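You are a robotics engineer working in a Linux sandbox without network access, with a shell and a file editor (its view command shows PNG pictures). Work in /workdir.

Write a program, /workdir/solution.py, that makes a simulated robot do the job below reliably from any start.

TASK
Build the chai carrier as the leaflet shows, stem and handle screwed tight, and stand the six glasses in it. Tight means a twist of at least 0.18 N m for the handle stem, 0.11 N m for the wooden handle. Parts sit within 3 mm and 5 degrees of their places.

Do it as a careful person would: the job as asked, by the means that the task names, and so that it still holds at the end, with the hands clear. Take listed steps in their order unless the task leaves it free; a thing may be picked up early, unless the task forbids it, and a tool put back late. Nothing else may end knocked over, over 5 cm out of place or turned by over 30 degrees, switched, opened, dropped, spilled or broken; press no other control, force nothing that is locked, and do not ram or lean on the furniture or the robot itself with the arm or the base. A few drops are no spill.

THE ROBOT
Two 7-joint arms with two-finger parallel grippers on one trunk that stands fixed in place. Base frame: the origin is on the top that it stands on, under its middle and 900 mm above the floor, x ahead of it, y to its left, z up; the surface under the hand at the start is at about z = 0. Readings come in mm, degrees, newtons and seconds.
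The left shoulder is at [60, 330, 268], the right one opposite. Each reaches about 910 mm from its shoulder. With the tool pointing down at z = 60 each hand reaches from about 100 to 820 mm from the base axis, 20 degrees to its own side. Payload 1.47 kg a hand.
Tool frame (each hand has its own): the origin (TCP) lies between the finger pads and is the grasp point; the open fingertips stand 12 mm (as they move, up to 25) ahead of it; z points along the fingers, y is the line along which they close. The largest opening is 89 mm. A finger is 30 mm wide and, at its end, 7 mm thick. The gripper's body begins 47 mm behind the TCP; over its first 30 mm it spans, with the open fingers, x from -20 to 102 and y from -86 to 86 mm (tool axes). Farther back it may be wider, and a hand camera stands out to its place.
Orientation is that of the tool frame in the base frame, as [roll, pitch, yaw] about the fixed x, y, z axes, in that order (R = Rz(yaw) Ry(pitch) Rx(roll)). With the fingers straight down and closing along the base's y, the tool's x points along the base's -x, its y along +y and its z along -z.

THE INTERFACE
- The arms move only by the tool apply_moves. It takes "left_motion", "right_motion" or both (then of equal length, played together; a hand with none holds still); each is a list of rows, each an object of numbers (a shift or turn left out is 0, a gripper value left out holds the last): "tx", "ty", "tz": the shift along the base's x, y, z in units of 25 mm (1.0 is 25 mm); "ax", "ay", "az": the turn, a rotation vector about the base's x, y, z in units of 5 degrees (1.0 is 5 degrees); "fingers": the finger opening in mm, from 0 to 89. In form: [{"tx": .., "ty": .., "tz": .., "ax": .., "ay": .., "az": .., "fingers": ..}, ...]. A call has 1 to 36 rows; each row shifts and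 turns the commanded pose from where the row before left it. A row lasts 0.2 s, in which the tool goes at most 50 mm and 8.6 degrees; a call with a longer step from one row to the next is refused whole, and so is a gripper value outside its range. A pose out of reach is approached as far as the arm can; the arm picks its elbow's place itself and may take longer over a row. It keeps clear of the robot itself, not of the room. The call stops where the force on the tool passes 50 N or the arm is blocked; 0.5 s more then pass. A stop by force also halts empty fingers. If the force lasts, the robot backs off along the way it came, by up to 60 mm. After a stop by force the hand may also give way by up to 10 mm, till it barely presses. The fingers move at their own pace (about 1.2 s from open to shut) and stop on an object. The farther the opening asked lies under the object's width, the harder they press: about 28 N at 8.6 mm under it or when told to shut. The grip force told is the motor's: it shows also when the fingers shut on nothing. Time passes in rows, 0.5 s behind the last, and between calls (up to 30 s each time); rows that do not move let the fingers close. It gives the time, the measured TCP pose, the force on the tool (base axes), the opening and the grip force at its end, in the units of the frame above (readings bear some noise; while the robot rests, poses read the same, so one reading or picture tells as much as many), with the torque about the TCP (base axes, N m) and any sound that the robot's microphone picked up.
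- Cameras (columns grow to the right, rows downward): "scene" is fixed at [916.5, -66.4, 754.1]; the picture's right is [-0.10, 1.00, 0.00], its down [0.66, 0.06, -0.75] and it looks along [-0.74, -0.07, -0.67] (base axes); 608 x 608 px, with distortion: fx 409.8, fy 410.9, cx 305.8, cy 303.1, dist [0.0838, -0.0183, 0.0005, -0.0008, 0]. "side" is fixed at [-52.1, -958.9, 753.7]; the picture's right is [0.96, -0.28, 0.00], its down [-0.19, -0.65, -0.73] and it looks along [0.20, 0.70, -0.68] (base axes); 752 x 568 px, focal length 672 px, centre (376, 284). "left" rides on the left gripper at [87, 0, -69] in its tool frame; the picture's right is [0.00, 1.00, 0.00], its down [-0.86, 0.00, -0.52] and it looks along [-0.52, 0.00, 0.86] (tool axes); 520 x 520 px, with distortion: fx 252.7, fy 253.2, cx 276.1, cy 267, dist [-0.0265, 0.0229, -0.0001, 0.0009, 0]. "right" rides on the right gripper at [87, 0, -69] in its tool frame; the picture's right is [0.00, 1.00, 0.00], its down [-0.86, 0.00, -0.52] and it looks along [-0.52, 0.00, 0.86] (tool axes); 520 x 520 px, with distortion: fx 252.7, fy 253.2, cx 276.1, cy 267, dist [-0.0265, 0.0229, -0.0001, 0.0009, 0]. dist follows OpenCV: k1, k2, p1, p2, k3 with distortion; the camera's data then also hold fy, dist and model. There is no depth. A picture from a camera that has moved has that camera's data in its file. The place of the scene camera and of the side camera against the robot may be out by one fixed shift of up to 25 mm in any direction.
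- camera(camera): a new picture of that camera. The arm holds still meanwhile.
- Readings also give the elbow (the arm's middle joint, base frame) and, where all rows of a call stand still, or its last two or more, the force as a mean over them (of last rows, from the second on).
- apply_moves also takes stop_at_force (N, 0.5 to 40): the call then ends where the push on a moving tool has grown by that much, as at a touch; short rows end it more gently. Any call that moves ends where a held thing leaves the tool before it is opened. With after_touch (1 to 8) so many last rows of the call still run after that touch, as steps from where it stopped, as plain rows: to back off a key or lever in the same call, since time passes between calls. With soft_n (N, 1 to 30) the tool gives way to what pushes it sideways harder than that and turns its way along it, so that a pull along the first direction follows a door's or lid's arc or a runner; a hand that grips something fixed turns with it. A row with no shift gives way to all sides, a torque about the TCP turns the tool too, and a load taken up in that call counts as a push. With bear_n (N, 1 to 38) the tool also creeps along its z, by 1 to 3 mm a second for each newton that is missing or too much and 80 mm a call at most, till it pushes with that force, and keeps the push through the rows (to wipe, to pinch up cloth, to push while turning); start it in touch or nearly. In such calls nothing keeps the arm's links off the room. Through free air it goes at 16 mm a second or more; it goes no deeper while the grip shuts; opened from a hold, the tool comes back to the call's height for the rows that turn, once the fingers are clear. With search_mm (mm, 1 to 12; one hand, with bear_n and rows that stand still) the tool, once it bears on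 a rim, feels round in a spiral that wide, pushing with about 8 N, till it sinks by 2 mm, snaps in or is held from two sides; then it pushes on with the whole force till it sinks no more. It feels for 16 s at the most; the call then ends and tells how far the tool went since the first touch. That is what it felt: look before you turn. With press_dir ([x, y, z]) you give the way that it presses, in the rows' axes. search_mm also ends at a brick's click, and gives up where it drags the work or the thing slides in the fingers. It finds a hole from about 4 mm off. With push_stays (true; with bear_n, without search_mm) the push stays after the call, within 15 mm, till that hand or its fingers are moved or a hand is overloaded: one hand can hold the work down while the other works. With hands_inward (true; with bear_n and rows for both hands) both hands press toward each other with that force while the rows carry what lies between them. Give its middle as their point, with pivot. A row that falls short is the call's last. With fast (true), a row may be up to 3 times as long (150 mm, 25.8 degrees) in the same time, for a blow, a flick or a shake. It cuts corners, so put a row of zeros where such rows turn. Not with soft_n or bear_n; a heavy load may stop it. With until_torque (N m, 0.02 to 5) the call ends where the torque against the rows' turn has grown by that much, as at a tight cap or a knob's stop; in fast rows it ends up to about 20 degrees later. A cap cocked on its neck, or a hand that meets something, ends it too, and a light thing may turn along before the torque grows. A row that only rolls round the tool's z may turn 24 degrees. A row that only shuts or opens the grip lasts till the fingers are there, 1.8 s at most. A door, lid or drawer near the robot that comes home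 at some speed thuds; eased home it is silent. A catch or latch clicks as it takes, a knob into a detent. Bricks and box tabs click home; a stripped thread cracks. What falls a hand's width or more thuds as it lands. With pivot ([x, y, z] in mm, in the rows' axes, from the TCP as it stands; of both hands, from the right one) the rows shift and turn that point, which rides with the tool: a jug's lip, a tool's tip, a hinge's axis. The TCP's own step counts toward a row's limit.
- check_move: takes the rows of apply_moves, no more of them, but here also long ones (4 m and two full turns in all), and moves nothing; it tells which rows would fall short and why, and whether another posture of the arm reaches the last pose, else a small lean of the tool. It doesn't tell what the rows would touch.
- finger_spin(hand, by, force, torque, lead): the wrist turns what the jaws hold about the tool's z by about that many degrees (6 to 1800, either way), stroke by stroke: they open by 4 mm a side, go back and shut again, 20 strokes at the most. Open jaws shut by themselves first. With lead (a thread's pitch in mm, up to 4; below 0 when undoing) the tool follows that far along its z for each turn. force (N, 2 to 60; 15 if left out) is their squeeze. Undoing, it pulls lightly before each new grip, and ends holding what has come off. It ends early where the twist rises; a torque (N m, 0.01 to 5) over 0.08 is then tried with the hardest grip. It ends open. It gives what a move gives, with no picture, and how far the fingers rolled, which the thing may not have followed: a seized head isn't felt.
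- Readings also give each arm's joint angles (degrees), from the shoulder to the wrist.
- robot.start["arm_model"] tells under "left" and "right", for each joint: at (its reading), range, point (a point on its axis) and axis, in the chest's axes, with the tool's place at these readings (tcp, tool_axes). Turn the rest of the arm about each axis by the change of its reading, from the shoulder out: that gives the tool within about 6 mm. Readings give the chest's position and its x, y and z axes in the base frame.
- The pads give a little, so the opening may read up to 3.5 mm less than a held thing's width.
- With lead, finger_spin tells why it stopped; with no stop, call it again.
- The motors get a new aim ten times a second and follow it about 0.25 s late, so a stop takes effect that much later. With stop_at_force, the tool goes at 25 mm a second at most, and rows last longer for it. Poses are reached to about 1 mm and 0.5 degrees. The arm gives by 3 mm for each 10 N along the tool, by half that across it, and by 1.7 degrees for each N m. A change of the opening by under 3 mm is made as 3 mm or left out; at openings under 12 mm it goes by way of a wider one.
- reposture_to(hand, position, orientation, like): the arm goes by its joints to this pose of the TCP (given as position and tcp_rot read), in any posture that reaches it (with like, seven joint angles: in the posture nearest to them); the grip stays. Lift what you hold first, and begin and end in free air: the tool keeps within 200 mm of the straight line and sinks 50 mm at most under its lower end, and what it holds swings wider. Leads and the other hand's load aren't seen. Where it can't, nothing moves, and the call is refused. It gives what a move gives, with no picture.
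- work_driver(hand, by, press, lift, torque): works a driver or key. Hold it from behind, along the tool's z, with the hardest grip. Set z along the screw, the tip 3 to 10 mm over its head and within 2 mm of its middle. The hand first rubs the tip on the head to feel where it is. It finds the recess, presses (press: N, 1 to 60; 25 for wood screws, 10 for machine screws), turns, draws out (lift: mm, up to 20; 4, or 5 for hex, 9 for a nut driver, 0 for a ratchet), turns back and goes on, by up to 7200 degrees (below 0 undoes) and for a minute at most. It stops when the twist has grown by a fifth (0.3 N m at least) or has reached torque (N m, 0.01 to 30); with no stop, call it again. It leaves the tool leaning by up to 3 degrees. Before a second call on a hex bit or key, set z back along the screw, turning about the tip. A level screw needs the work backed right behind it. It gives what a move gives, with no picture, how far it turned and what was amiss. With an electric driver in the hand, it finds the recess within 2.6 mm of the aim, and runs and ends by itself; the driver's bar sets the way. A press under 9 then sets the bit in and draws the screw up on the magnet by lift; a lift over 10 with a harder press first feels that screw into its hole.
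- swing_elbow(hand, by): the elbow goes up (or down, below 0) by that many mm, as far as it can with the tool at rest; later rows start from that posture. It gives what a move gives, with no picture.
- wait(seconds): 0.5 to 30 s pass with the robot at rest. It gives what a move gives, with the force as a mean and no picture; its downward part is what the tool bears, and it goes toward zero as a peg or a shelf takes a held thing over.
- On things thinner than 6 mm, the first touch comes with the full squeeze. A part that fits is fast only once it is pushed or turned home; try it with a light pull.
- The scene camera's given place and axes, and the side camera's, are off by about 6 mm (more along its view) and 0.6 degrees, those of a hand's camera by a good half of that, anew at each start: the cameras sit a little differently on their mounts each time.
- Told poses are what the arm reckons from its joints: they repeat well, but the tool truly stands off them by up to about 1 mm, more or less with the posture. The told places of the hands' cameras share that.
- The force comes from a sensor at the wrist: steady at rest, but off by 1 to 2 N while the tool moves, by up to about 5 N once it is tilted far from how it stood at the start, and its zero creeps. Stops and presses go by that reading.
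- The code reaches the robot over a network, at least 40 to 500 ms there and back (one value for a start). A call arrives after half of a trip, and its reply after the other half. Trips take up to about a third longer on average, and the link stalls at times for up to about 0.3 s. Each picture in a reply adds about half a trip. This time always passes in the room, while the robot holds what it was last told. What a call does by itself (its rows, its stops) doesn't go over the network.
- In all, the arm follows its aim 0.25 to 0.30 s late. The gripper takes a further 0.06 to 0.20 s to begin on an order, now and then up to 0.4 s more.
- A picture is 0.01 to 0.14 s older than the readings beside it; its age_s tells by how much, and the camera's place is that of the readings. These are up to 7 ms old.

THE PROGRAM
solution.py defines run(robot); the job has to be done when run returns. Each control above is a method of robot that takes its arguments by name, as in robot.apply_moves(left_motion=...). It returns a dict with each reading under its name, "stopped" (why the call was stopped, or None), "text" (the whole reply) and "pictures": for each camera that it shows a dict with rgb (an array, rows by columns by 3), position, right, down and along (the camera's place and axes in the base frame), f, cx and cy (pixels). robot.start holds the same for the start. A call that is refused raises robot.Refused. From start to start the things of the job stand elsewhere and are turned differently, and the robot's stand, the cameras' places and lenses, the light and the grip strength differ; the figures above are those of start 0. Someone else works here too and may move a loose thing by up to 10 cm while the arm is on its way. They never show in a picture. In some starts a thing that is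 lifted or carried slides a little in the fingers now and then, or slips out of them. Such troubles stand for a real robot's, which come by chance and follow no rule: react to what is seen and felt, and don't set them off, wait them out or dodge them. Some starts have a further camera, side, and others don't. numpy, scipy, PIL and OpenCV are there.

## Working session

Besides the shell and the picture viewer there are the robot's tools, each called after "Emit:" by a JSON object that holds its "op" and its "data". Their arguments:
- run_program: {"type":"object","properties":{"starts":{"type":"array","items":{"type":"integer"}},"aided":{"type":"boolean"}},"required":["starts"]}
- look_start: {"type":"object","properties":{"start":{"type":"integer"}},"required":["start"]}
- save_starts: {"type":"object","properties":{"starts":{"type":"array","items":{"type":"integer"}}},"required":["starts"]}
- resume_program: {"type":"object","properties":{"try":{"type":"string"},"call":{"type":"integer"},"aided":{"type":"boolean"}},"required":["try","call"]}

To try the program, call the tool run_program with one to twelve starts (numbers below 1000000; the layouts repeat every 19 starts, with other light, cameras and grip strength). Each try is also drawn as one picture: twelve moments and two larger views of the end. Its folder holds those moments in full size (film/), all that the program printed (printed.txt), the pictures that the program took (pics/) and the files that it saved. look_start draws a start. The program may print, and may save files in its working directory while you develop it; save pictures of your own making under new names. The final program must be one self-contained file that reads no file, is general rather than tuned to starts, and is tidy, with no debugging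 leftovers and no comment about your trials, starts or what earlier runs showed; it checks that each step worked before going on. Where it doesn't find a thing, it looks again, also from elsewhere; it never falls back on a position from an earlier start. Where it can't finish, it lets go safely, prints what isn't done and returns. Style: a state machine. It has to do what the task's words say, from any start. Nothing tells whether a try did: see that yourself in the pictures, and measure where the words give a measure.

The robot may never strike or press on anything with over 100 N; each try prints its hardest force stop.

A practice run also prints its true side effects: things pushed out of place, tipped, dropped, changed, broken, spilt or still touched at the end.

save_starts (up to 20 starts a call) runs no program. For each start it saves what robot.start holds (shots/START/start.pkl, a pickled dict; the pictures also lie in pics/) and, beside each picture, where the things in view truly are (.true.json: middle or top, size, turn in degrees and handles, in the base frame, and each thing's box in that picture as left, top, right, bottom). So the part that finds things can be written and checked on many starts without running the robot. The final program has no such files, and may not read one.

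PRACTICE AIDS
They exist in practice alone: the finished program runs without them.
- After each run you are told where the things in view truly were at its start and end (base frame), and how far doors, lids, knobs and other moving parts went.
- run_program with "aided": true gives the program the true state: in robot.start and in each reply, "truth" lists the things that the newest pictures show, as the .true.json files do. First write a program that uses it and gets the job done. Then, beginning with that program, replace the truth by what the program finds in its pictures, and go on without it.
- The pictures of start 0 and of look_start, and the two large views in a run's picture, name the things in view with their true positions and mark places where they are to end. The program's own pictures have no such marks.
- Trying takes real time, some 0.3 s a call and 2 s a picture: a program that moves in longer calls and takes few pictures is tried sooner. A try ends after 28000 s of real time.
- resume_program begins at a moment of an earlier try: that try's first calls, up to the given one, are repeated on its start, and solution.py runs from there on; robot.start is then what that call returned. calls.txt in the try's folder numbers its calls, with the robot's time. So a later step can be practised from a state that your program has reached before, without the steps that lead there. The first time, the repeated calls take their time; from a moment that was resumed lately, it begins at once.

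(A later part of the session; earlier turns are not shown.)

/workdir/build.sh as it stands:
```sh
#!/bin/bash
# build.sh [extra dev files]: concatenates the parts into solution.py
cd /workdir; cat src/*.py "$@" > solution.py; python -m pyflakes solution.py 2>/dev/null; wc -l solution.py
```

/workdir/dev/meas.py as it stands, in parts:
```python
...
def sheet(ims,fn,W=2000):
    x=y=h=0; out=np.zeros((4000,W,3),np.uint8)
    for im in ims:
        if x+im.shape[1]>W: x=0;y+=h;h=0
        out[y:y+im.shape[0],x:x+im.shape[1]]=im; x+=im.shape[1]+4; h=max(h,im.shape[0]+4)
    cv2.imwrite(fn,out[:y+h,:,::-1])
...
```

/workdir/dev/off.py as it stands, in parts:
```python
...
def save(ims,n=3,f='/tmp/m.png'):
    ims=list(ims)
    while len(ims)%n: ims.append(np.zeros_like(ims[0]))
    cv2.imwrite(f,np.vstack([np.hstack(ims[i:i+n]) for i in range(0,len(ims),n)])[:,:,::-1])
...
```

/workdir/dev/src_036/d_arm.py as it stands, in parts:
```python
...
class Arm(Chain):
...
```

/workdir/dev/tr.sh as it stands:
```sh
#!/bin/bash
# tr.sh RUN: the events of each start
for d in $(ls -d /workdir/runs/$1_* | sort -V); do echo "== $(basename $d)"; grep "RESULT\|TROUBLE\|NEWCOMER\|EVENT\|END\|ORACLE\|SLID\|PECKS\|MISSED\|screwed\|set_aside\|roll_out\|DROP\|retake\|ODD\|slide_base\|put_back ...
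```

View /workdir/runs/038_start401/film.png

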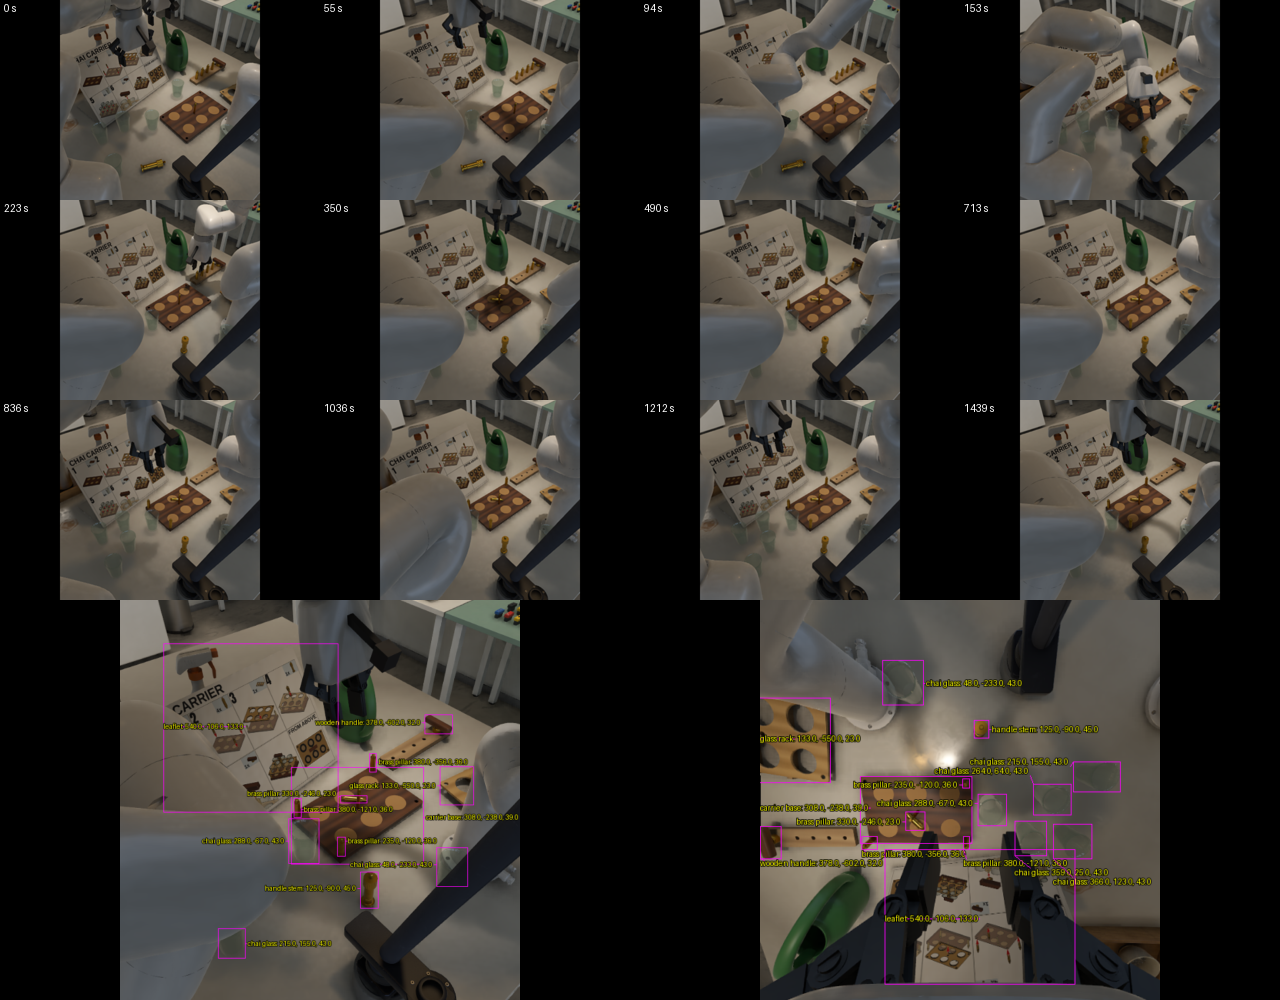

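```bash
cd /workdir; cp -r src dev/src_038; ls runs/038_start401 runs/038_start401/pics | head -60 | tr '\n' ' '; echo; grep -n camera runs/038_start401/calls.txt | head -40 | tr '\n' ';'; echo; grep -n camera runs/038_start405/calls.txt | head -60 | tr '\n' ';'
```

```text
runs/038_start401: calls.txt film film.png pics printed.txt solution.py  runs/038_start401/pics: 000_left.json 000_left.png 000_right.json 000_right.png 000_scene.json 000_scene.png 000_side.json 000_side.png 009_left.json 009_left.png 014_left.json 014_left.png 017_left.json 017_left.png 021_left.json 021_left.png 023_left.json 023_left.png 025_left.json 025_left.png 034_right.json 034_right.png 038_right.json 038_right.png 042_right.json 042_right.png 045_right.json 045_right.png 048_right.json 048_right.png 050_right.json 050_right.png 055_right.json 055_right.png 066_right.json 066_right.png 078_right.json 078_right.png 099_left.json 099_left.png 110_left.json 110_left.png 125_right.json 125_right.png 138_left.json 138_left.png 142_left.json 142_left.png 145_left.json 145_left.png 151_right.json 
7:7 13.5 s camera;11:11 21.4 s camera;14:14 22.9 s camera;17:17 29.4 s camera;19:19 31.6 s camera;21:21 33.5 s camera;28:28 45.8 s camera;31:31 48.2 s camera;34:34 55.2 s camera;37:37 58.2 s camera;39:39 60.1 s camera;41:41 62.1 s camera;45:45 72.4 s camera;54:54 86.6 s camera;63:63 100.8 s camera;80:80 130.4 s camera;89:89 143.8 s camera;102:102 165.5 s camera;113:113 182.9 s camera;117:117 190.7 s camera;120:120 192.3 s camera;125:125 202.1 s camera;128:128 203.8 s camera;131:131 210.9 s camera;136:136 220.9 s camera;144:144 231.9 s camera;153:153 245.7 s camera;158:158 249.9 s camera;170:170 270.9 s camera;174:174 278.8 s camera;177:177 281.1 s camera;182:182 290.3 s camera;185:185 291.9 s camera;188:188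 298.9 s camera;193:193 311.1 s camera;197:197 318.6 s camera;200:200 320.3 s camera;206:206 331.7 s camera;209:209 334.0 s camera;213:213 342.4 s camera;
7:7 15.3 s camera;11:11 24.7 s camera;14:14 27.5 s camera;17:17 35.1 s camera;19:19 37.9 s camera;21:21 40.8 s camera;27:27 53.6 s camera;30:30 56.4 s camera;33:33 64.6 s camera;36:36 67.7 s camera;38:38 70.5 s camera;40:40 73.2 s camera;47:47 94.3 s camera;56:56 110.9 s camera;65:65 129.3 s camera;75:75 147.2 s camera;90:90 178.0 s camera;98:98 191.5 s camera;107:107 208.1 s camera;111:111 213.0 s camera;119:119 226.9 s camera;128:128 244.8 s camera;133:133 251.6 s camera;142:142 267.5 s camera;151:151 284.2 s camera;157:157 295.3 s camera;166:166 311.1 s camera;282:282 496.3 s camera;285:285 499.4 s camera;290:290 507.3 s camera;300:300 525.5 s camera;310:310 544.7 s camera;314:314 550.4 s camera;322:322 563.9 s camera;358:358 662.9 s camera;367:367 678.4 s camera;373:373 689.5 s camera;377:377 696.5 s camera;386:386 712.5 s camera;392:392 723.6 s camera;396:396 730.5 s camera;404:404 744.5 s camera;410:410 755.8 s camera;418:418 772.4 s camera;427:427 789.2 s camera;431:431 798.6 s camera;434:434 801.4 s camera;439:439 812.5 s camera;442:442 815.6 s camera;445:445 823.8 s camera;452:452 838.7 s camera;461:461 855.2 s camera;467:467 867.4 s camera;476:476 886.0 s camera;485:485 903.6 s camera;491:491 915.8 s camera;496:496 924.6 s camera;505:505 941.1 s camera;510:510 950.2 s camera;516:516 962.3 s camera;
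```

```bash
cd /workdir; ls runs/038_start405/pics | grep png | tr '\n' ' ' | cut -c1-900; echo; sed -n '160,172p;270,292p' runs/038_start405/calls.txt | tr '\n' ';'; echo; sed -n '108,135p' runs/038_start401/calls.txt | tr '\n' ';'; cat runs/038_start405/pics/000_left.json | head -c 600
```

```text
000_left.png 000_right.png 000_scene.png 000_side.png 009_left.png 014_left.png 018_left.png 022_left.png 024_left.png 027_left.png 035_right.png 038_right.png 042_right.png 045_right.png 048_right.png 050_right.png 060_left.png 071_left.png 083_left.png 095_left.png 1003_right.png 1006_right.png 1010_right.png 1015_left.png 1019_left.png 1022_left.png 1027_right.png 1030_right.png 1033_right.png 1039_left.png 1043_left.png 1046_left.png 1052_right.png 1055_right.png 1059_right.png 1064_left.png 1068_left.png 1071_left.png 1076_right.png 1079_right.png 1082_right.png 1088_left.png 1092_left.png 1095_left.png 1101_right.png 1104_right.png 1108_right.png 1113_left.png 1117_left.png 1120_left.png 1125_right.png 1128_right.png 1131_right.png 1136_left.png 113_right.png 1141_left.png 1144_left.png 1150_right.png 1153_right.png 1157_right.png 1162_left.png 1166_left.png 1169_left.png 1174_righ

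160 302.2 s apply_moves;161 304.2 s apply_moves;162 305.9 s apply_moves;163 308.1 s reposture_to;164 310.3 s reposture_to;165 310.7 s check_move;166 311.1 s camera;167 313.2 s apply_moves;168 315.7 s apply_moves;169 317.9 s apply_moves;170 319.1 s apply_moves;171 322.2 s apply_moves;172 323.3 s apply_moves;270 477.7 s apply_moves;271 478.8 s apply_moves;272 480.7 s apply_moves;273 481.8 s apply_moves;274 483.7 s apply_moves;275 484.9 s apply_moves;276 486.9 s apply_moves;277 488.0 s apply_moves;278 490.1 s apply_moves;279 491.6 s apply_moves;280 494.1 s apply_moves;281 495.9 s apply_moves;282 496.3 s camera;283 498.6 s reposture_to;284 499.0 s check_move;285 499.4 s camera;286 501.5 s apply_moves;287 504.4 s reposture_to;288 506.5 s reposture_to;289 506.9 s check_move;290 507.3 s camera;291 510.3 s apply_moves;292 513.0 s apply_moves;
108 175.6 s apply_moves;109 176.6 s apply_moves;110 178.9 s reposture_to;111 182.7 s reposture_to;112 182.8 s check_move;113 182.9 s camera;114 186.8 s reposture_to;115 190.6 s reposture_to;116 190.7 s check_move;117 190.7 s camera;118 192.2 s reposture_to;119 192.2 s check_move;120 192.3 s camera;121 195.4 s reposture_to;122 198.2 s reposture_to;123 201.9 s reposture_to;124 202.0 s check_move;125 202.1 s camera;126 203.7 s reposture_to;127 203.8 s check_move;128 203.8 s camera;129 210.8 s reposture_to;130 210.8 s check_move;131 210.9 s camera;132 216.6 s apply_moves;133 219.2 s reposture_to;134 220.7 s reposture_to;135 220.8 s check_move;{"position": [277.3, 147.3, 418.8], "right": [-0.0025, 1.0, -0.0007], "down": [0.8551, 0.0025, 0.5185], "along": [0.5185, 0.0007, -0.8551], "f": 252.7, "cx": 276.1, "cy": 267.0, "fy": 253.2, "dist": [-0.0265, 0.0229, -0.0001, 0.0009, 0], "model": "radial", "age_s": 0.049}
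```

```bash
cd /workdir; cat > dev/sheet.py <<'E'
# sheet.py RUN lo hi [size]: the program's pictures with numbers lo..hi
import sys,glob,os
from PIL import Image,ImageDraw
run,lo,hi=sys.argv[1],int(sys.argv[2]),int(sys.argv[3]); s=int(sys.argv[4]) if len(sys.argv)>4 else 400
fs=sorted([f for f in glob.glob(f'runs/{run}/pics/*.png') if lo<=int(os.path.basename(f).split('_')[0])<=hi],key=lambda f:int(os.path.basename(f).split('_')[0]))
n=min(len(fs),1600//s); im=Image.new('RGB',(s*n,s*((len(fs)+n-1)//n)))
for i,f in enumerate(fs):
    p=Image.open(f).convert('RGB').resize((s,s)); ImageDraw.Draw(p).text((4,4),os.path.basename(f),fill='yellow'); im.paste(p,(i%n*s,i//n*s))
im.save('/tmp/sheet.png'); print([os.path.basename(f) for f in fs])
E
python dev/sheet.py 038_start405 170 330 520
```

```text
['173_right.png', '183_right.png', '190_right.png', '200_right.png', '324_right.png', '327_right.png']
```

View /tmp/sheet.png

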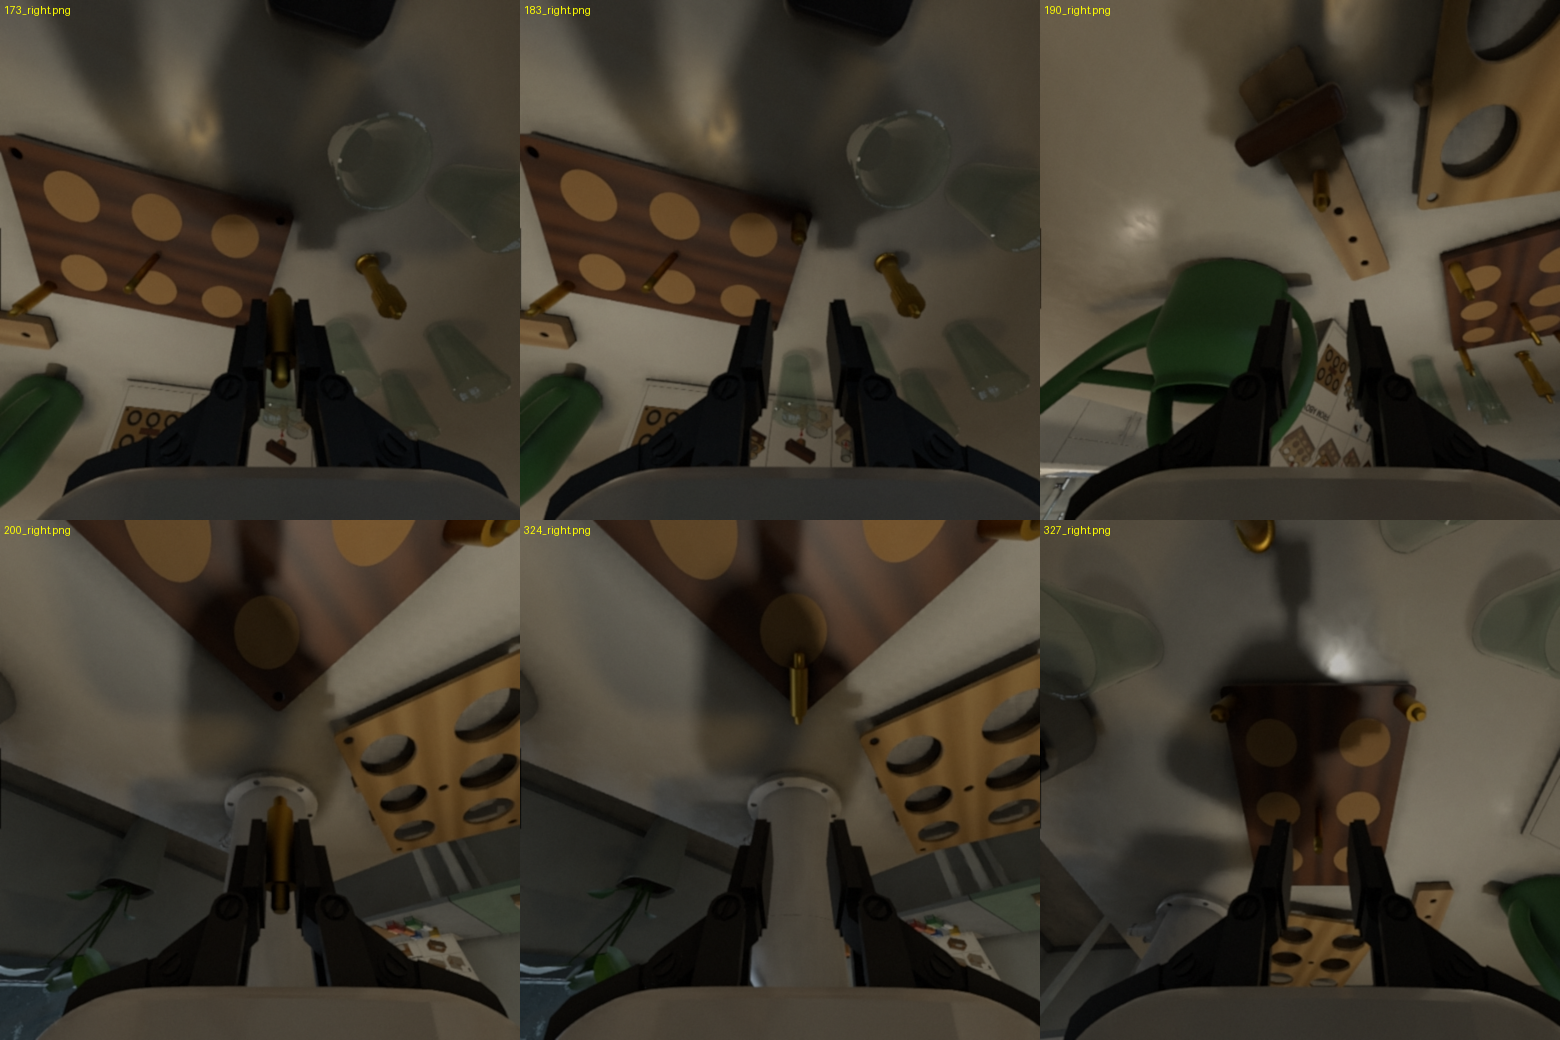

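```bash
cd /workdir; cat dev/x_log.py; ./build.sh dev/x_log.py; python dev/sheet.py 038_start401 150 290 320
```

```text
# ---- development logging (never in the final file)
import pickle, time, traceback
np.set_printoptions(precision=1,suppress=True,linewidth=200)
KINDS={'carrier base':'base','glass rack':'rack','brass pillar':'pillar','chai glass':'glass','handle stem':'stem','wooden handle':'handle'}
LOG=open('log.txt','w',buffering=1); J=[None]; N=[0]; TRUTH=[[]]; SEEN={}; T0=time.time()
def log(*a): print('%6.1f'%J[0].arms[0].readings['clock'],*a,file=LOG)
def desc(x):
    if isinstance(x,Thing): return f'{x.kind}{x.middle.round(0)}'
    if isinstance(x,Arm): return x.name
    if isinstance(x,Plan): return f'plan({x.cost:.0f},{x.arm.name},g{x.grip.cost:.0f})'
    if isinstance(x,np.ndarray) and x.shape==(4,4): return f'{x[:3,3]}'
    if isinstance(x,(str,int,float,bool,np.floating,np.bool_)) or x is None: return str(round(x,1) if isinstance(x,float) else x)
    return ''
def trace(cls,name,after=None,before=True):
    f=getattr(cls,name)
    def g(s,*a,**k):
        if before: log(name,*[desc(x) for x in a])
        try: r=f(s,*a,**k)
        except Trouble as t:
            if not getattr(t,'told',0): t.told=1; log('TROUBLE in',name,':',t)
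            raise
        if after: after(s,r,*a)
        return r
    setattr(cls,name,g)
for n in 'survey clear_site fit_part start_thread screw_tight stand_glass verify recover give_up'.split(): trace(Job,n)
for n in 'put_back set_aside slide_base roll_out retake'.split(): trace(Hands,n)
def true_of(kind,c):
    ts=[t for t in TRUTH[0] if KINDS[t['name']]==kind]
    return min(ts,key=lambda t:norm(t['centre']-c)) if ts else None
def cmp(thing,pose=None):
    th=Thing(thing.kind,thing.pose if pose is None else pose); t=true_of(th.kind,th.middle)
    return '' if not t else f"true-est {t['centre']-th.middle} yaw {t['yaw']} est {heading(th.pose[:,0]):.1f} tilt {t['tilt']}"
trace(Hands,'grasp',lambda s,r,thing,plan: log('  grasped w',plan.arm.opening,'hold',plan.arm.hold[:3,3],'F',plan.arm.read('wrist_force'),'q',plan.arm.posture))
trace(Hands,'insert',lambda s,r,arm,pose,*a: log('  inserted off',(r-pose)[:2,3],'F',arm.read('wrist_force'),'T',arm.readings[arm.name+'_torque']),False)
trace(Hands,'lower',lambda s,r,arm,pose: log('  lowered %.1f'%r,'SLID' if abs(r)>2.5 else '',(arm.pose@arm.hold-pose)[:2,3],'F',arm.read('wrist_force')),False)
trace(Eyes,'follow',lambda s,r,views,thing,*a: log('  follow',desc(thing),'LOST' if r is None else ('moved %s '%(r-thing.pose)[:2,3]+cmp(thing,r)),'score %.2f seen %.2f'%LAST[0][1:]),False)
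trace(Eyes,'offset',lambda s,r,views,thing: (r is not None or len(views)==1 or thing.seat is not None) and log('  shows',desc(thing),r is not None,'score %.2f'%LAST[0].score,(LAST[0].pose-thing.pose)[:3,3],cmp(thing)),False)
def _insp(s,r,a):
    th=Thing(a.load.kind,a.pose@a.hold); t=true_of(th.kind,th.middle)
    d=None if not t else (t['centre']-th.middle)@a.pose[:3,:3]
    log('  inspect',a.hold[:3,3],'w',a.opening,'true-est(tool)',d,'tilt',t and t['tilt'],'est tilt %.1f'%np.degrees(np.arccos(min(1,th.pose[2,2]))),'MISSED' if t and norm(d)>3.5 else '')
trace(Eyes,'inspect',_insp,False)
trace(Hands,'enter',lambda s,r,arm,pose,*a: (r is None or norm((r-pose)[:2,3])>.1 or abs(r-pose).max()>.001) and log('  PECKS',None if r is None else (r-pose)[:2,3]),False)
trace(Eyes,'newcomers',lambda s,r,*a: r and log('  NEWCOMER',desc(s.world.things[-1]),cmp(s.world.things[-1])),False)
trace(Eyes,'find_parts',lambda s,r,*a: log('  parts',r,*[desc(t)+'*'*(t.seat is not None)+'_'*(not t.upright) for t in s.world.things if t.kind in COUNTS]),False)
LAST=[Sighting(np.eye(4),0,0)]; _fit=fit
def fit(*a,**k): LAST[0]=_fit(*a,**k); return LAST[0]
def _look(s,arm):
    r=s.robot.camera(camera=arm.name); d=dict(r['pictures'][arm.name]); TRUTH[0]=[t for t in r.get('truth') or [] if t['name'] in KINDS]
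    tag=[f.name for f in traceback.extract_stack() if f.name in('run','roll_out','sweep','circle_base','grasp','carry','inspect','fetch','fit_part','stand_glass')][-1]; tag={'fit_part':'confirm','stand_glass':'confirm'}.get(tag,tag)
    d.update(truth=r.get('truth'),tool=arm.pose,w=arm.opening,arm=arm.name,load=arm.load and arm.load.kind,hold=arm.hold,mount=arm.mount,
             world=[(t.kind,t.pose,t.seat) for t in s.world.things],clock=arm.readings['clock'])
    pickle.dump(d,open(f'p{N[0]:03d}_{tag}.pkl','wb'))
    if tag not in('sweep','circle_base'): log('  picture',N[0],tag)
    N[0]+=1; return View(r['pictures'][arm.name],arm)
Eyes.look=_look
_call=Arm.call; CALLS=open('moves.txt','w',buffering=1)
def _c(s,control,**k):
    try: r=_call(s,control,**k)
    except Refusal as t: log('  REFUSED',t,s.name,s.posture,'->',np.array(k.get('like',[])),'other',s.other.posture); raise
    R=s.readings; snd=[l for l in R['text'].split('\n') if 'sound' in l or 'heard' in l]
    print('%6.1f'%R['clock'],control,s.name,len(k.get(s.name+'_motion',[])),{x:k[x] for x in k if x in('stop_at_force','until_torque')},s.pose[:3,3],'w',s.opening,'F',s.read('wrist_force'),'T',R[s.name+'_torque'],'q',s.posture,(r or '')[:70],snd or '',file=CALLS)
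    if snd or r and not(set(k)&{'stop_at_force','until_torque'}) or r and 'left the' in r: log('  EVENT',control,r,snd,s.pose[:3,3])
    return r
Arm.call=_c
_screw=Hands.screw
def _s(s,arm):
    p=arm.load; y=heading(p.seat[:,0])
    try: _screw(s,arm)
    finally: log('  screwed',p.kind,'turned %.0f'%p.turned,'yaw %.0f -> %.0f'%(y,heading(p.seat[:,0])),'T',arm.readings[arm.name+'_torque'],'z',arm.pose[2,3])
Hands.screw=_s
def run(robot):
    j=J[0]=Job(robot)
    try: j.run()
    finally: log('END troubles',len(j.troubles),'real %.0f cpu %.0f'%(time.time()-T0,time.process_time())); print('troubles',len(j.troubles))
Job.MOST_TROUBLES=9
_next=Job.next_step
def _n(s):
    if s.arms[0].readings['clock']>2200: s.troubles+=['dev time limit']*9
    return _next(s)
Job.next_step=_n
1759 solution.py
['151_right.png', '154_right.png', '158_right.png', '163_right.png', '172_right.png', '182_right.png', '188_right.png', '201_left.png', '206_left.png', '209_left.png', '214_right.png', '217_right.png', '221_right.png', '226_left.png', '231_left.png', '234_left.png', '241_right.png', '244_right.png', '248_right.png', '255_right.png', '267_left.png', '271_left.png', '274_left.png', '279_right.png', '283_right.png', '286_right.png']
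```

View /tmp/sheet.png

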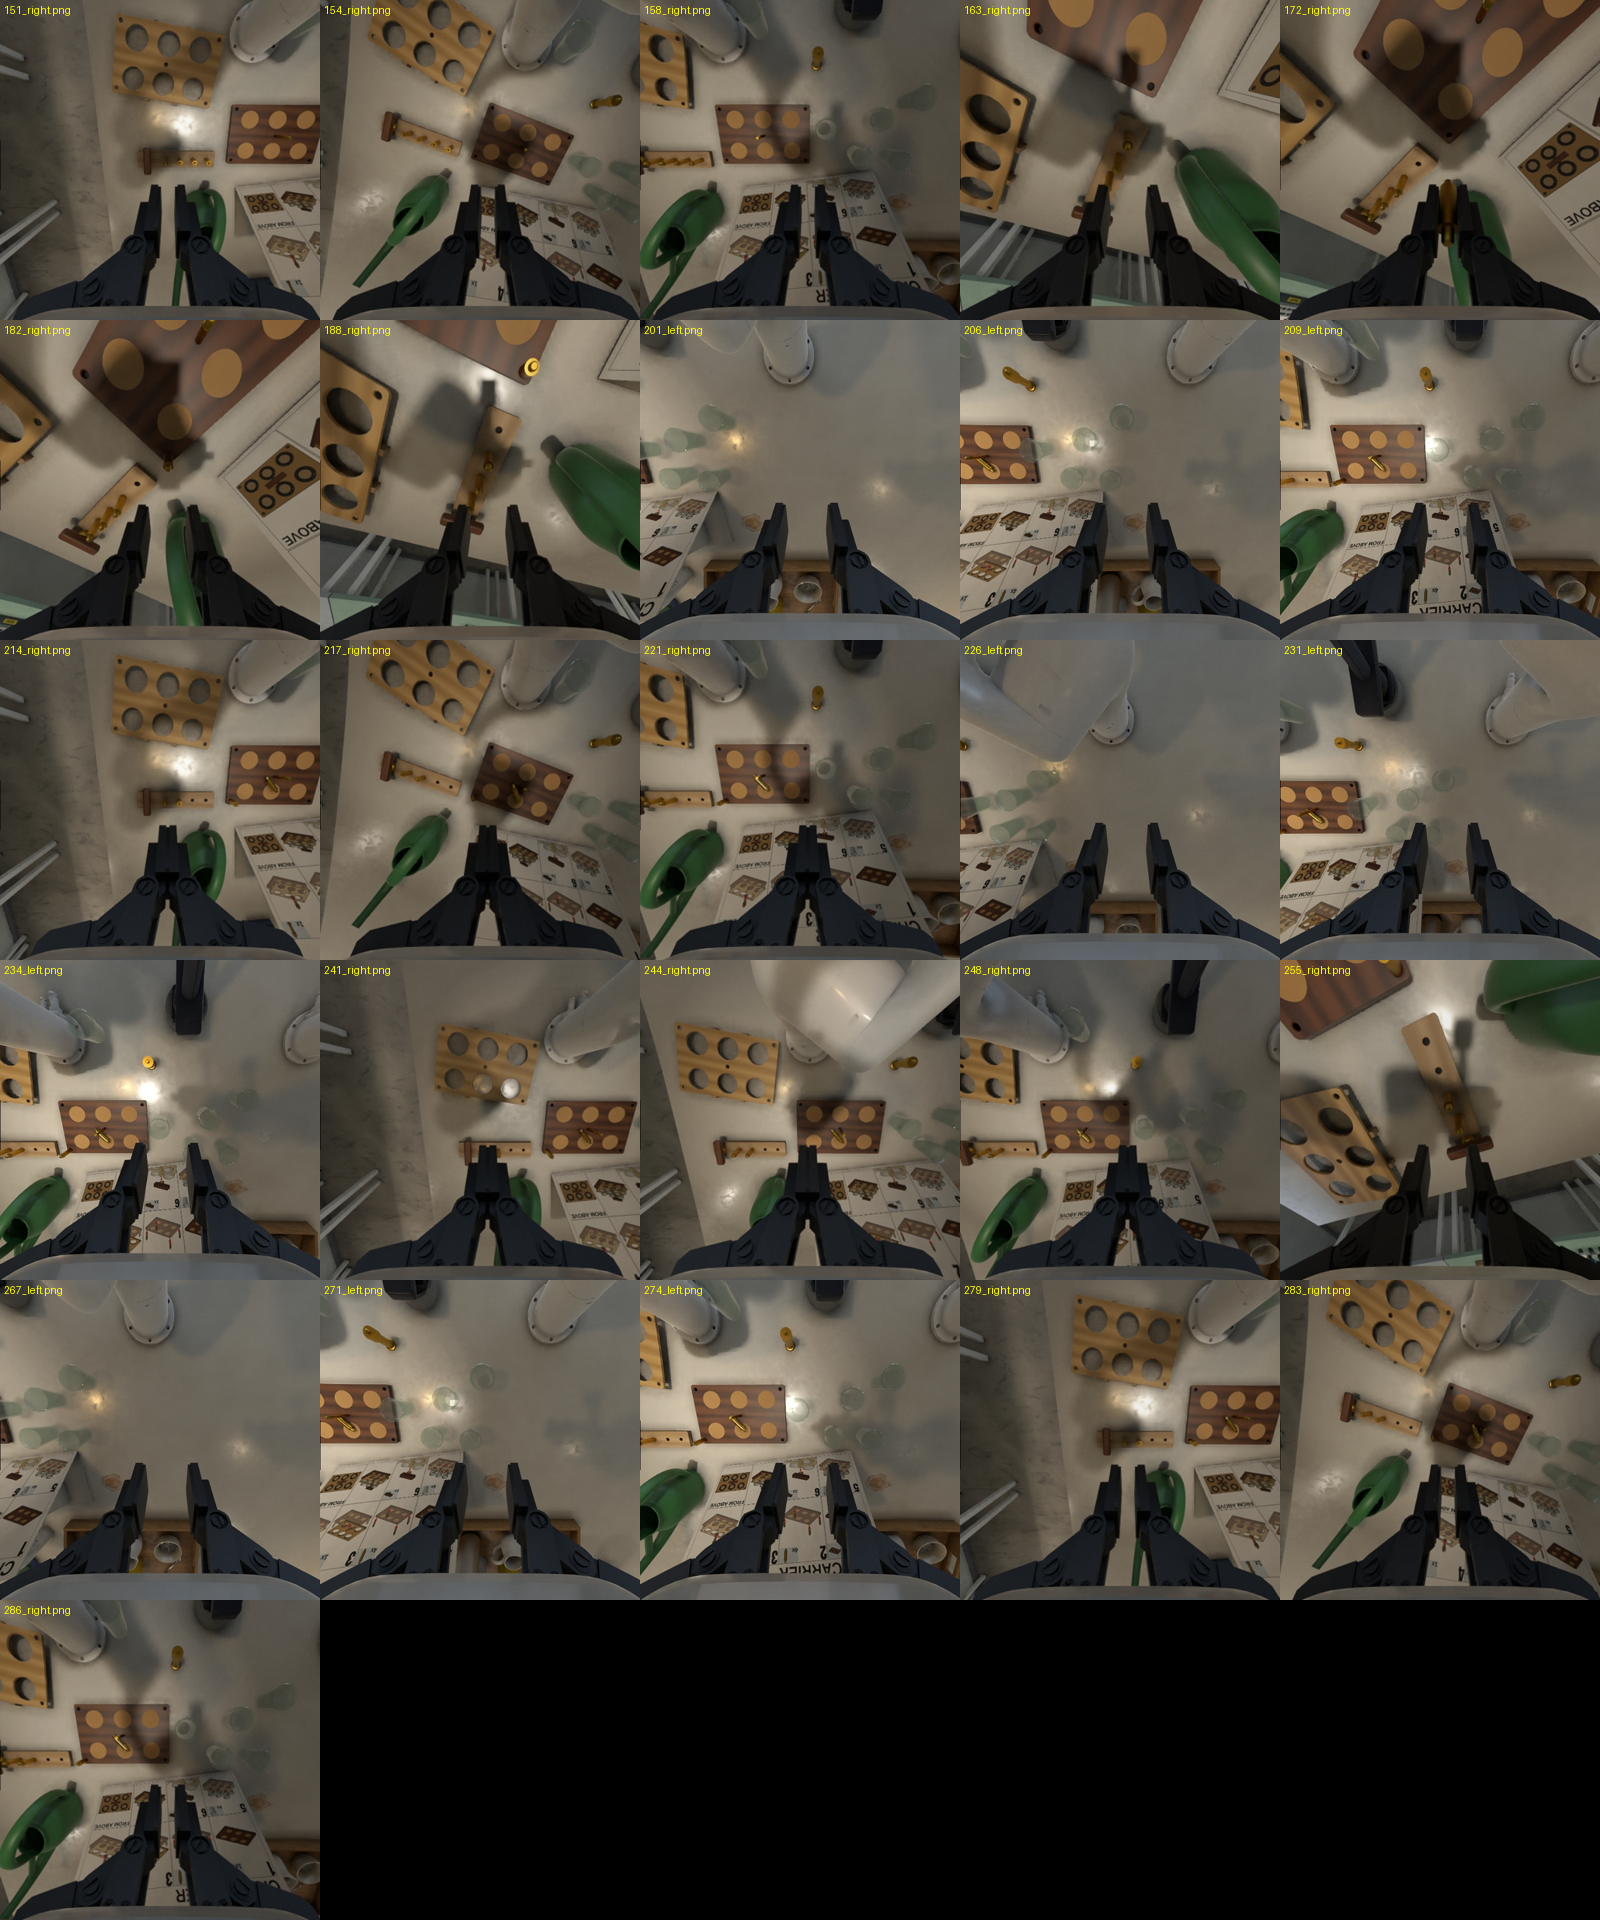

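```bash
cd /workdir; cat > dev/x_short.py <<'E'
_c2=Arm.call
def _c3(s,control,**k):
    if s.readings['clock']>560: raise SystemExit
    return _c2(s,control,**k)
Arm.call=_c3
_run=run
def run(robot):
    with suppress(SystemExit): _run(robot)
E
./build.sh dev/x_log.py dev/x_short.py
```

```text
1767 solution.py
```

Emit:
{"op": "run_program", "data": {"starts": [401,405], "aided": true}}

```text
start 401: the program ran to its end; ended at 561 s after 351 calls; force stops 0; side effects: none; picture: runs/039_start401/film.png
truly, at the start (base frame, mm): carrier base middle [224.0, -250.0, 39.0], turned -90.0 degrees; glass rack middle [133.0, -550.0, 23.0], turned -99.0 degrees; brass pillar middle [379.0, -430.0, 36.0], turned 90.0 degrees; brass pillar middle [379.0, -470.0, 36.0], turned 90.0 degrees; brass pillar middle [379.0, -510.0, 36.0], turned 90.0 degrees; brass pillar middle [379.0, -550.0, 36.0], turned 90.0 degrees; chai glass middle [362.0, -279.0, 43.0], turned 113.0 degrees; chai glass middle [288.0, -67.0, 43.0], turned -70.0 degrees; chai glass middle [48.0, -233.0, 43.0], turned 19.0 degrees; chai glass middle [359.0, 25.0, 43.0], turned 133.0 degrees; chai glass middle [366.0, 123.0, 43.0], turned -93.0 degrees; chai glass middle [215.0, 155.0, 43.0], turned 175.0 degrees; handle stem middle [149.0, 40.0, 13.0], turned -113.0 degrees; wooden handle middle [379.0, -602.0, 32.0], turned 0.0 degrees; watering can middle [600.0, -470.0, 105.0], turned 160.0 degrees; spray bottle trigger middle [717.0, -144.0, 225.0], turned to -0.0 degrees (shut 0.0, open 20.0)
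truly, at the end (base frame, mm): carrier base middle [305.0, -238.0, 39.0], turned -91.0 degrees; glass rack middle [306.0, -238.0, 59.0], turned 89.0 degrees; brass pillar middle [375.0, -358.0, 36.0], turned 114.0 degrees; brass pillar middle [380.0, -122.0, 36.0], turned 114.0 degrees; brass pillar middle [236.0, -118.0, 36.0], turned 106.0 degrees; brass pillar middle [231.0, -354.0, 36.0], turned -125.0 degrees; chai glass middle [260.0, 60.0, 43.0], turned -120.0 degrees; chai glass middle [350.0, -237.0, 59.0], turned 7.0 degrees; chai glass middle [48.0, -233.0, 43.0], turned 19.0 degrees; chai glass middle [261.0, -236.0, 59.0], turned 15.0 degrees; chai glass middle [366.0, 123.0, 43.0], turned -93.0 degrees; chai glass middle [215.0, 155.0, 43.0], turned 175.0 degrees; handle stem middle [305.0, -238.0, 107.0], turned -106.0 degrees; wooden handle middle [379.0, -602.0, 32.0], turned 0.0 degrees; plate rest middle [133.0, -549.0, 10.0], turned -99.0 degrees
truly, parts that move: spray bottle trigger turns from 0 (shut) to 20 (open) degrees: -0 at the start, -0 to -0 on the way, -0 at the end
troubles 2

start 405: the program ran to its end; ended at 560 s after 303 calls; force stops 0; side effects: cc stem is still touched; picture: runs/039_start405/film.png
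truly, at the start (base frame, mm): carrier base middle [264.0, -110.0, 39.0], turned -92.0 degrees; glass rack middle [239.0, -436.0, 23.0], turned -107.0 degrees; brass pillar middle [427.0, -281.0, 36.0], turned 89.0 degrees; brass pillar middle [426.0, -321.0, 36.0], turned 89.0 degrees; brass pillar middle [426.0, -361.0, 36.0], turned 89.0 degrees; brass pillar middle [425.0, -401.0, 36.0], turned 89.0 degrees; chai glass middle [131.0, 163.0, 43.0], turned -2.0 degrees; chai glass middle [308.0, 261.0, 43.0], turned 82.0 degrees; chai glass middle [416.0, 57.0, 43.0], turned -105.0 degrees; chai glass middle [334.0, 124.0, 43.0], turned 3.0 degrees; chai glass middle [121.0, 59.0, 43.0], turned -168.0 degrees; chai glass middle [416.0, 244.0, 43.0], turned 175.0 degrees; handle stem middle [423.0, 322.0, 13.0], turned 24.0 degrees; wooden handle middle [424.0, -453.0, 32.0], turned -1.0 degrees; leaflet middle [607.0, 44.0, 133.0], turned -89.0 degrees; watering can middle [650.0, -320.0, 105.0], turned 160.0 degrees
truly, at the end (base frame, mm): carrier base middle [264.0, -111.0, 39.0], turned -92.0 degrees; glass rack middle [264.0, -111.0, 59.0], turned 88.0 degrees; brass pillar middle [332.0, -231.0, 36.0], turned 88.0 degrees; brass pillar middle [340.0, 4.0, 36.0], turned 132.0 degrees; brass pillar middle [197.0, 10.0, 36.0], turned 86.0 degrees; brass pillar middle [188.0, -226.0, 36.0], turned -104.0 degrees; chai glass middle [131.0, 163.0, 43.0], turned -2.0 degrees; chai glass middle [308.0, 261.0, 43.0], turned 82.0 degrees; chai glass middle [416.0, 57.0, 43.0], turned -105.0 degrees; chai glass middle [334.0, 124.0, 43.0], turned 3.0 degrees; chai glass middle [121.0, 59.0, 43.0], turned -168.0 degrees; chai glass middle [416.0, 244.0, 43.0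], turned 175.0 degrees; handle stem middle [264.0, -111.0, 108.0], turned -60.0 degrees; wooden handle middle [424.0, -453.0, 32.0], turned -1.0 degrees; parts board middle [425.0, -371.0, 12.0], turned -91.0 degrees; plate rest middle [239.0, -436.0, 10.0], turned -107.0 degrees
troubles 0
```

```bash
cd /workdir; grep -v picture runs/039_start405/log.txt | awk '$1>190 && $1<440' | cut -c1-200; dev/tr.sh 039 200 | head -30
```

```text
 191.8   follow base[ 264. -111.   39.] moved [-0.5 -0.1] true-est [0.1 1.  0. ] yaw -92.0 est 87.6 tilt 0 score 0.71 seen 0.67
 199.3   lowered 0.2  [-0.2  0.3] F [-0.4 -0.3  0.2]
 203.3   inserted off [0. 0.] F [-0.3  0.  -0.6] T [0.0, -0.05, 0.01]
 208.6   follow base[ 264. -111.   39.] moved [0.1 0.1] true-est [0.1 0.9 0. ] yaw -92.0 est 87.7 tilt 0 score 0.70 seen 0.67
 208.6   shows pillar[ 331. -232.   36.] True score 0.37 [ 0.1  1.2 -0. ] true-est [ 1.   1.7 -0. ] yaw 88.0 est -107.3 tilt 0
 208.6 fit_part
 208.6 grasp pillar[ 428. -321.   36.] plan(26,right,g0)
 213.4   follow pillar[ 428. -321.   36.] moved [-1.6 -2.2] true-est [0.  1.9 0. ] yaw 89.0 est -16.2 tilt 0 score 0.76 seen 1.00
 220.4   grasped w 14.0 hold [-0.6  0.  48.6] F [ 0.  -0.1  0.1] q [   2.4    0.1   -1.3  150.2    0.3   29.7 -118.1]
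 226.7   follow base[ 264. -111.   39.] moved [ 0.3 -0.3] true-est [-0.3  1.2  0. ] yaw -92.0 est 87.7 tilt 0 score 0.75 seen 0.89
 234.0   lowered 0.2  [0.2 0.2] F [0. 0. 0.]
 238.3   inserted off [0. 0.] F [0.9 1.2 1. ] T [0.07, -0.08, 0.0]
 244.5   follow base[ 264. -111.   39.] moved [-0.5 -0.3] true-est [0.2 1.6 0. ] yaw -92.0 est 87.7 tilt 0 score 0.75 seen 0.89
 244.5   shows pillar[340.   4.  36.] True score 0.25 [-1.4  0.3 -0. ] true-est [-0.4  1.5 -0. ] yaw 132.0 est -17.3 tilt 0
 244.5 fit_part
 244.5 grasp pillar[ 427. -361.   36.] plan(27,right,g0)
 251.0   follow pillar[ 427. -361.   36.] moved [-1.7 -1.4] true-est [-0.3  1.3  0. ] yaw 89.0 est -28.4 tilt 0 score 0.71 seen 1.00
 259.1   grasped w 14.0 hold [-0.1  0.  48.3] F [-0.1 -0.1  0.1] q [  -5.     0.3    0.   150.1    0.    29.6 -111.7]
 266.8   follow base[ 264. -112.   39.] moved [ 0.7 -0.7] true-est [-0.5  2.2 -0. ] yaw -92.0 est 87.7 tilt 0 score 0.67 seen 0.46
 274.2   lowered 0.1  [0.4 0.4] F [-0.2  0.   0.2]
 278.5   inserted off [0. 0.] F [-0.9  1.8  1.8] T [0.06, -0.01, 0.0]
 284.8   follow base[ 265. -112.   39.] moved [-0.4  0.5] true-est [-0.1  1.7 -0. ] yaw -92.0 est 87.7 tilt 0 score 0.68 seen 0.59
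 284.8   shows pillar[197.   9.  36.] True score 0.42 [-0.7 -0.8  0. ] true-est [-0.8  0.9 -0. ] yaw 87.0 est -77.3 tilt 0
 284.8 fit_part
 284.8 grasp pillar[ 426. -401.   36.] plan(57,right,g15)
 293.8   follow pillar[ 426. -401.   36.] moved [-2.1 -1.6] true-est [0.7 1.6 0. ] yaw 89.0 est 26.8 tilt 0 score 0.60 seen 1.00
 301.5   grasped w 13.7 hold [12.2  0.  47.2] F [-0.1 -0.1  0.4] q [-13.6   0.   -1.5 151.6  32.1  27.4  79.5]
 309.4   follow base[ 264. -112.   39.] moved [-0.3  0.4] true-est [ 0.2  1.3 -0. ] yaw -92.0 est 87.7 tilt 0 score 0.70 seen 0.35
 317.0   lowered -0.5  [0.7 0.1] F [-0.6  0.3 -0.2]
 378.2   PECKS None
 385.9   lowered -0.3  [-0.9 -0.3] F [-0.4  0.1  0.3]
 430.6   PECKS [1.8 1.6]
 430.6   inserted off [1.8 1.6] F [0.7 2.6 1.5] T [0.05, -0.04, 0.02]
 436.3   follow base[ 264. -111.   39.] moved [0.6 0.5] true-est [-0.4  0.9 -0. ] yaw -92.0 est 87.8 tilt 0 score 0.69 seen 0.35
 436.3   shows pillar[ 188. -226.   36.] True score 0.31 [0.7 0.9 0. ] true-est [ 0.1  1.  -0. ] yaw -104.0 est -137.2 tilt 0
 436.3 fit_part
 438.9   follow base[ 264. -111.   39.] moved [-0.2 -0.7] true-est [-0.1  1.6 -0. ] yaw -92.0 est 87.7 tilt 0 score 0.68 seen 0.65
 438.9 grasp rack[ 239. -437.   23.] plan(46,right,g12)
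== 039_start401
  61.6 set_aside glass[ 362. -279.   42.] 
  94.9 slide_base [ 307.4 -237.4   -0. ]
 114.2 set_aside stem[150.  39.  13.]
 175.1   EVENT apply_moves stopped in row 4 (right hand): the held thing left the tool; the commanded pose is now the measured one [] [ 378.  -429.5  179.5]
 175.1 TROUBLE in fit_part : stopped in row 4 (right hand): the held thing left the tool; the commanded pose is now the measured one
 475.5   screwed stem turned 1458 yaw 141 -> 123 T [-0.05, -0.04, 0.26] z 130.0
 541.4 TROUBLE in grasp : the hand is stopped on its way down to the glass
 560.5 END troubles 2 real 818 cpu 27
   refusals: 0
== 039_start405
  75.3 set_aside stem[425. 323.  13.]
 125.5 set_aside stem[110. -75.  13.]
 378.2   PECKS None
 430.6   PECKS [1.8 1.6]
 560.1   screwed stem turned 1035 yaw -159 -> -114 T [-0.02, 0.13, 0.02] z 132.2
 560.1 END troubles 0 real 794 cpu 19
   refusals: 0
```

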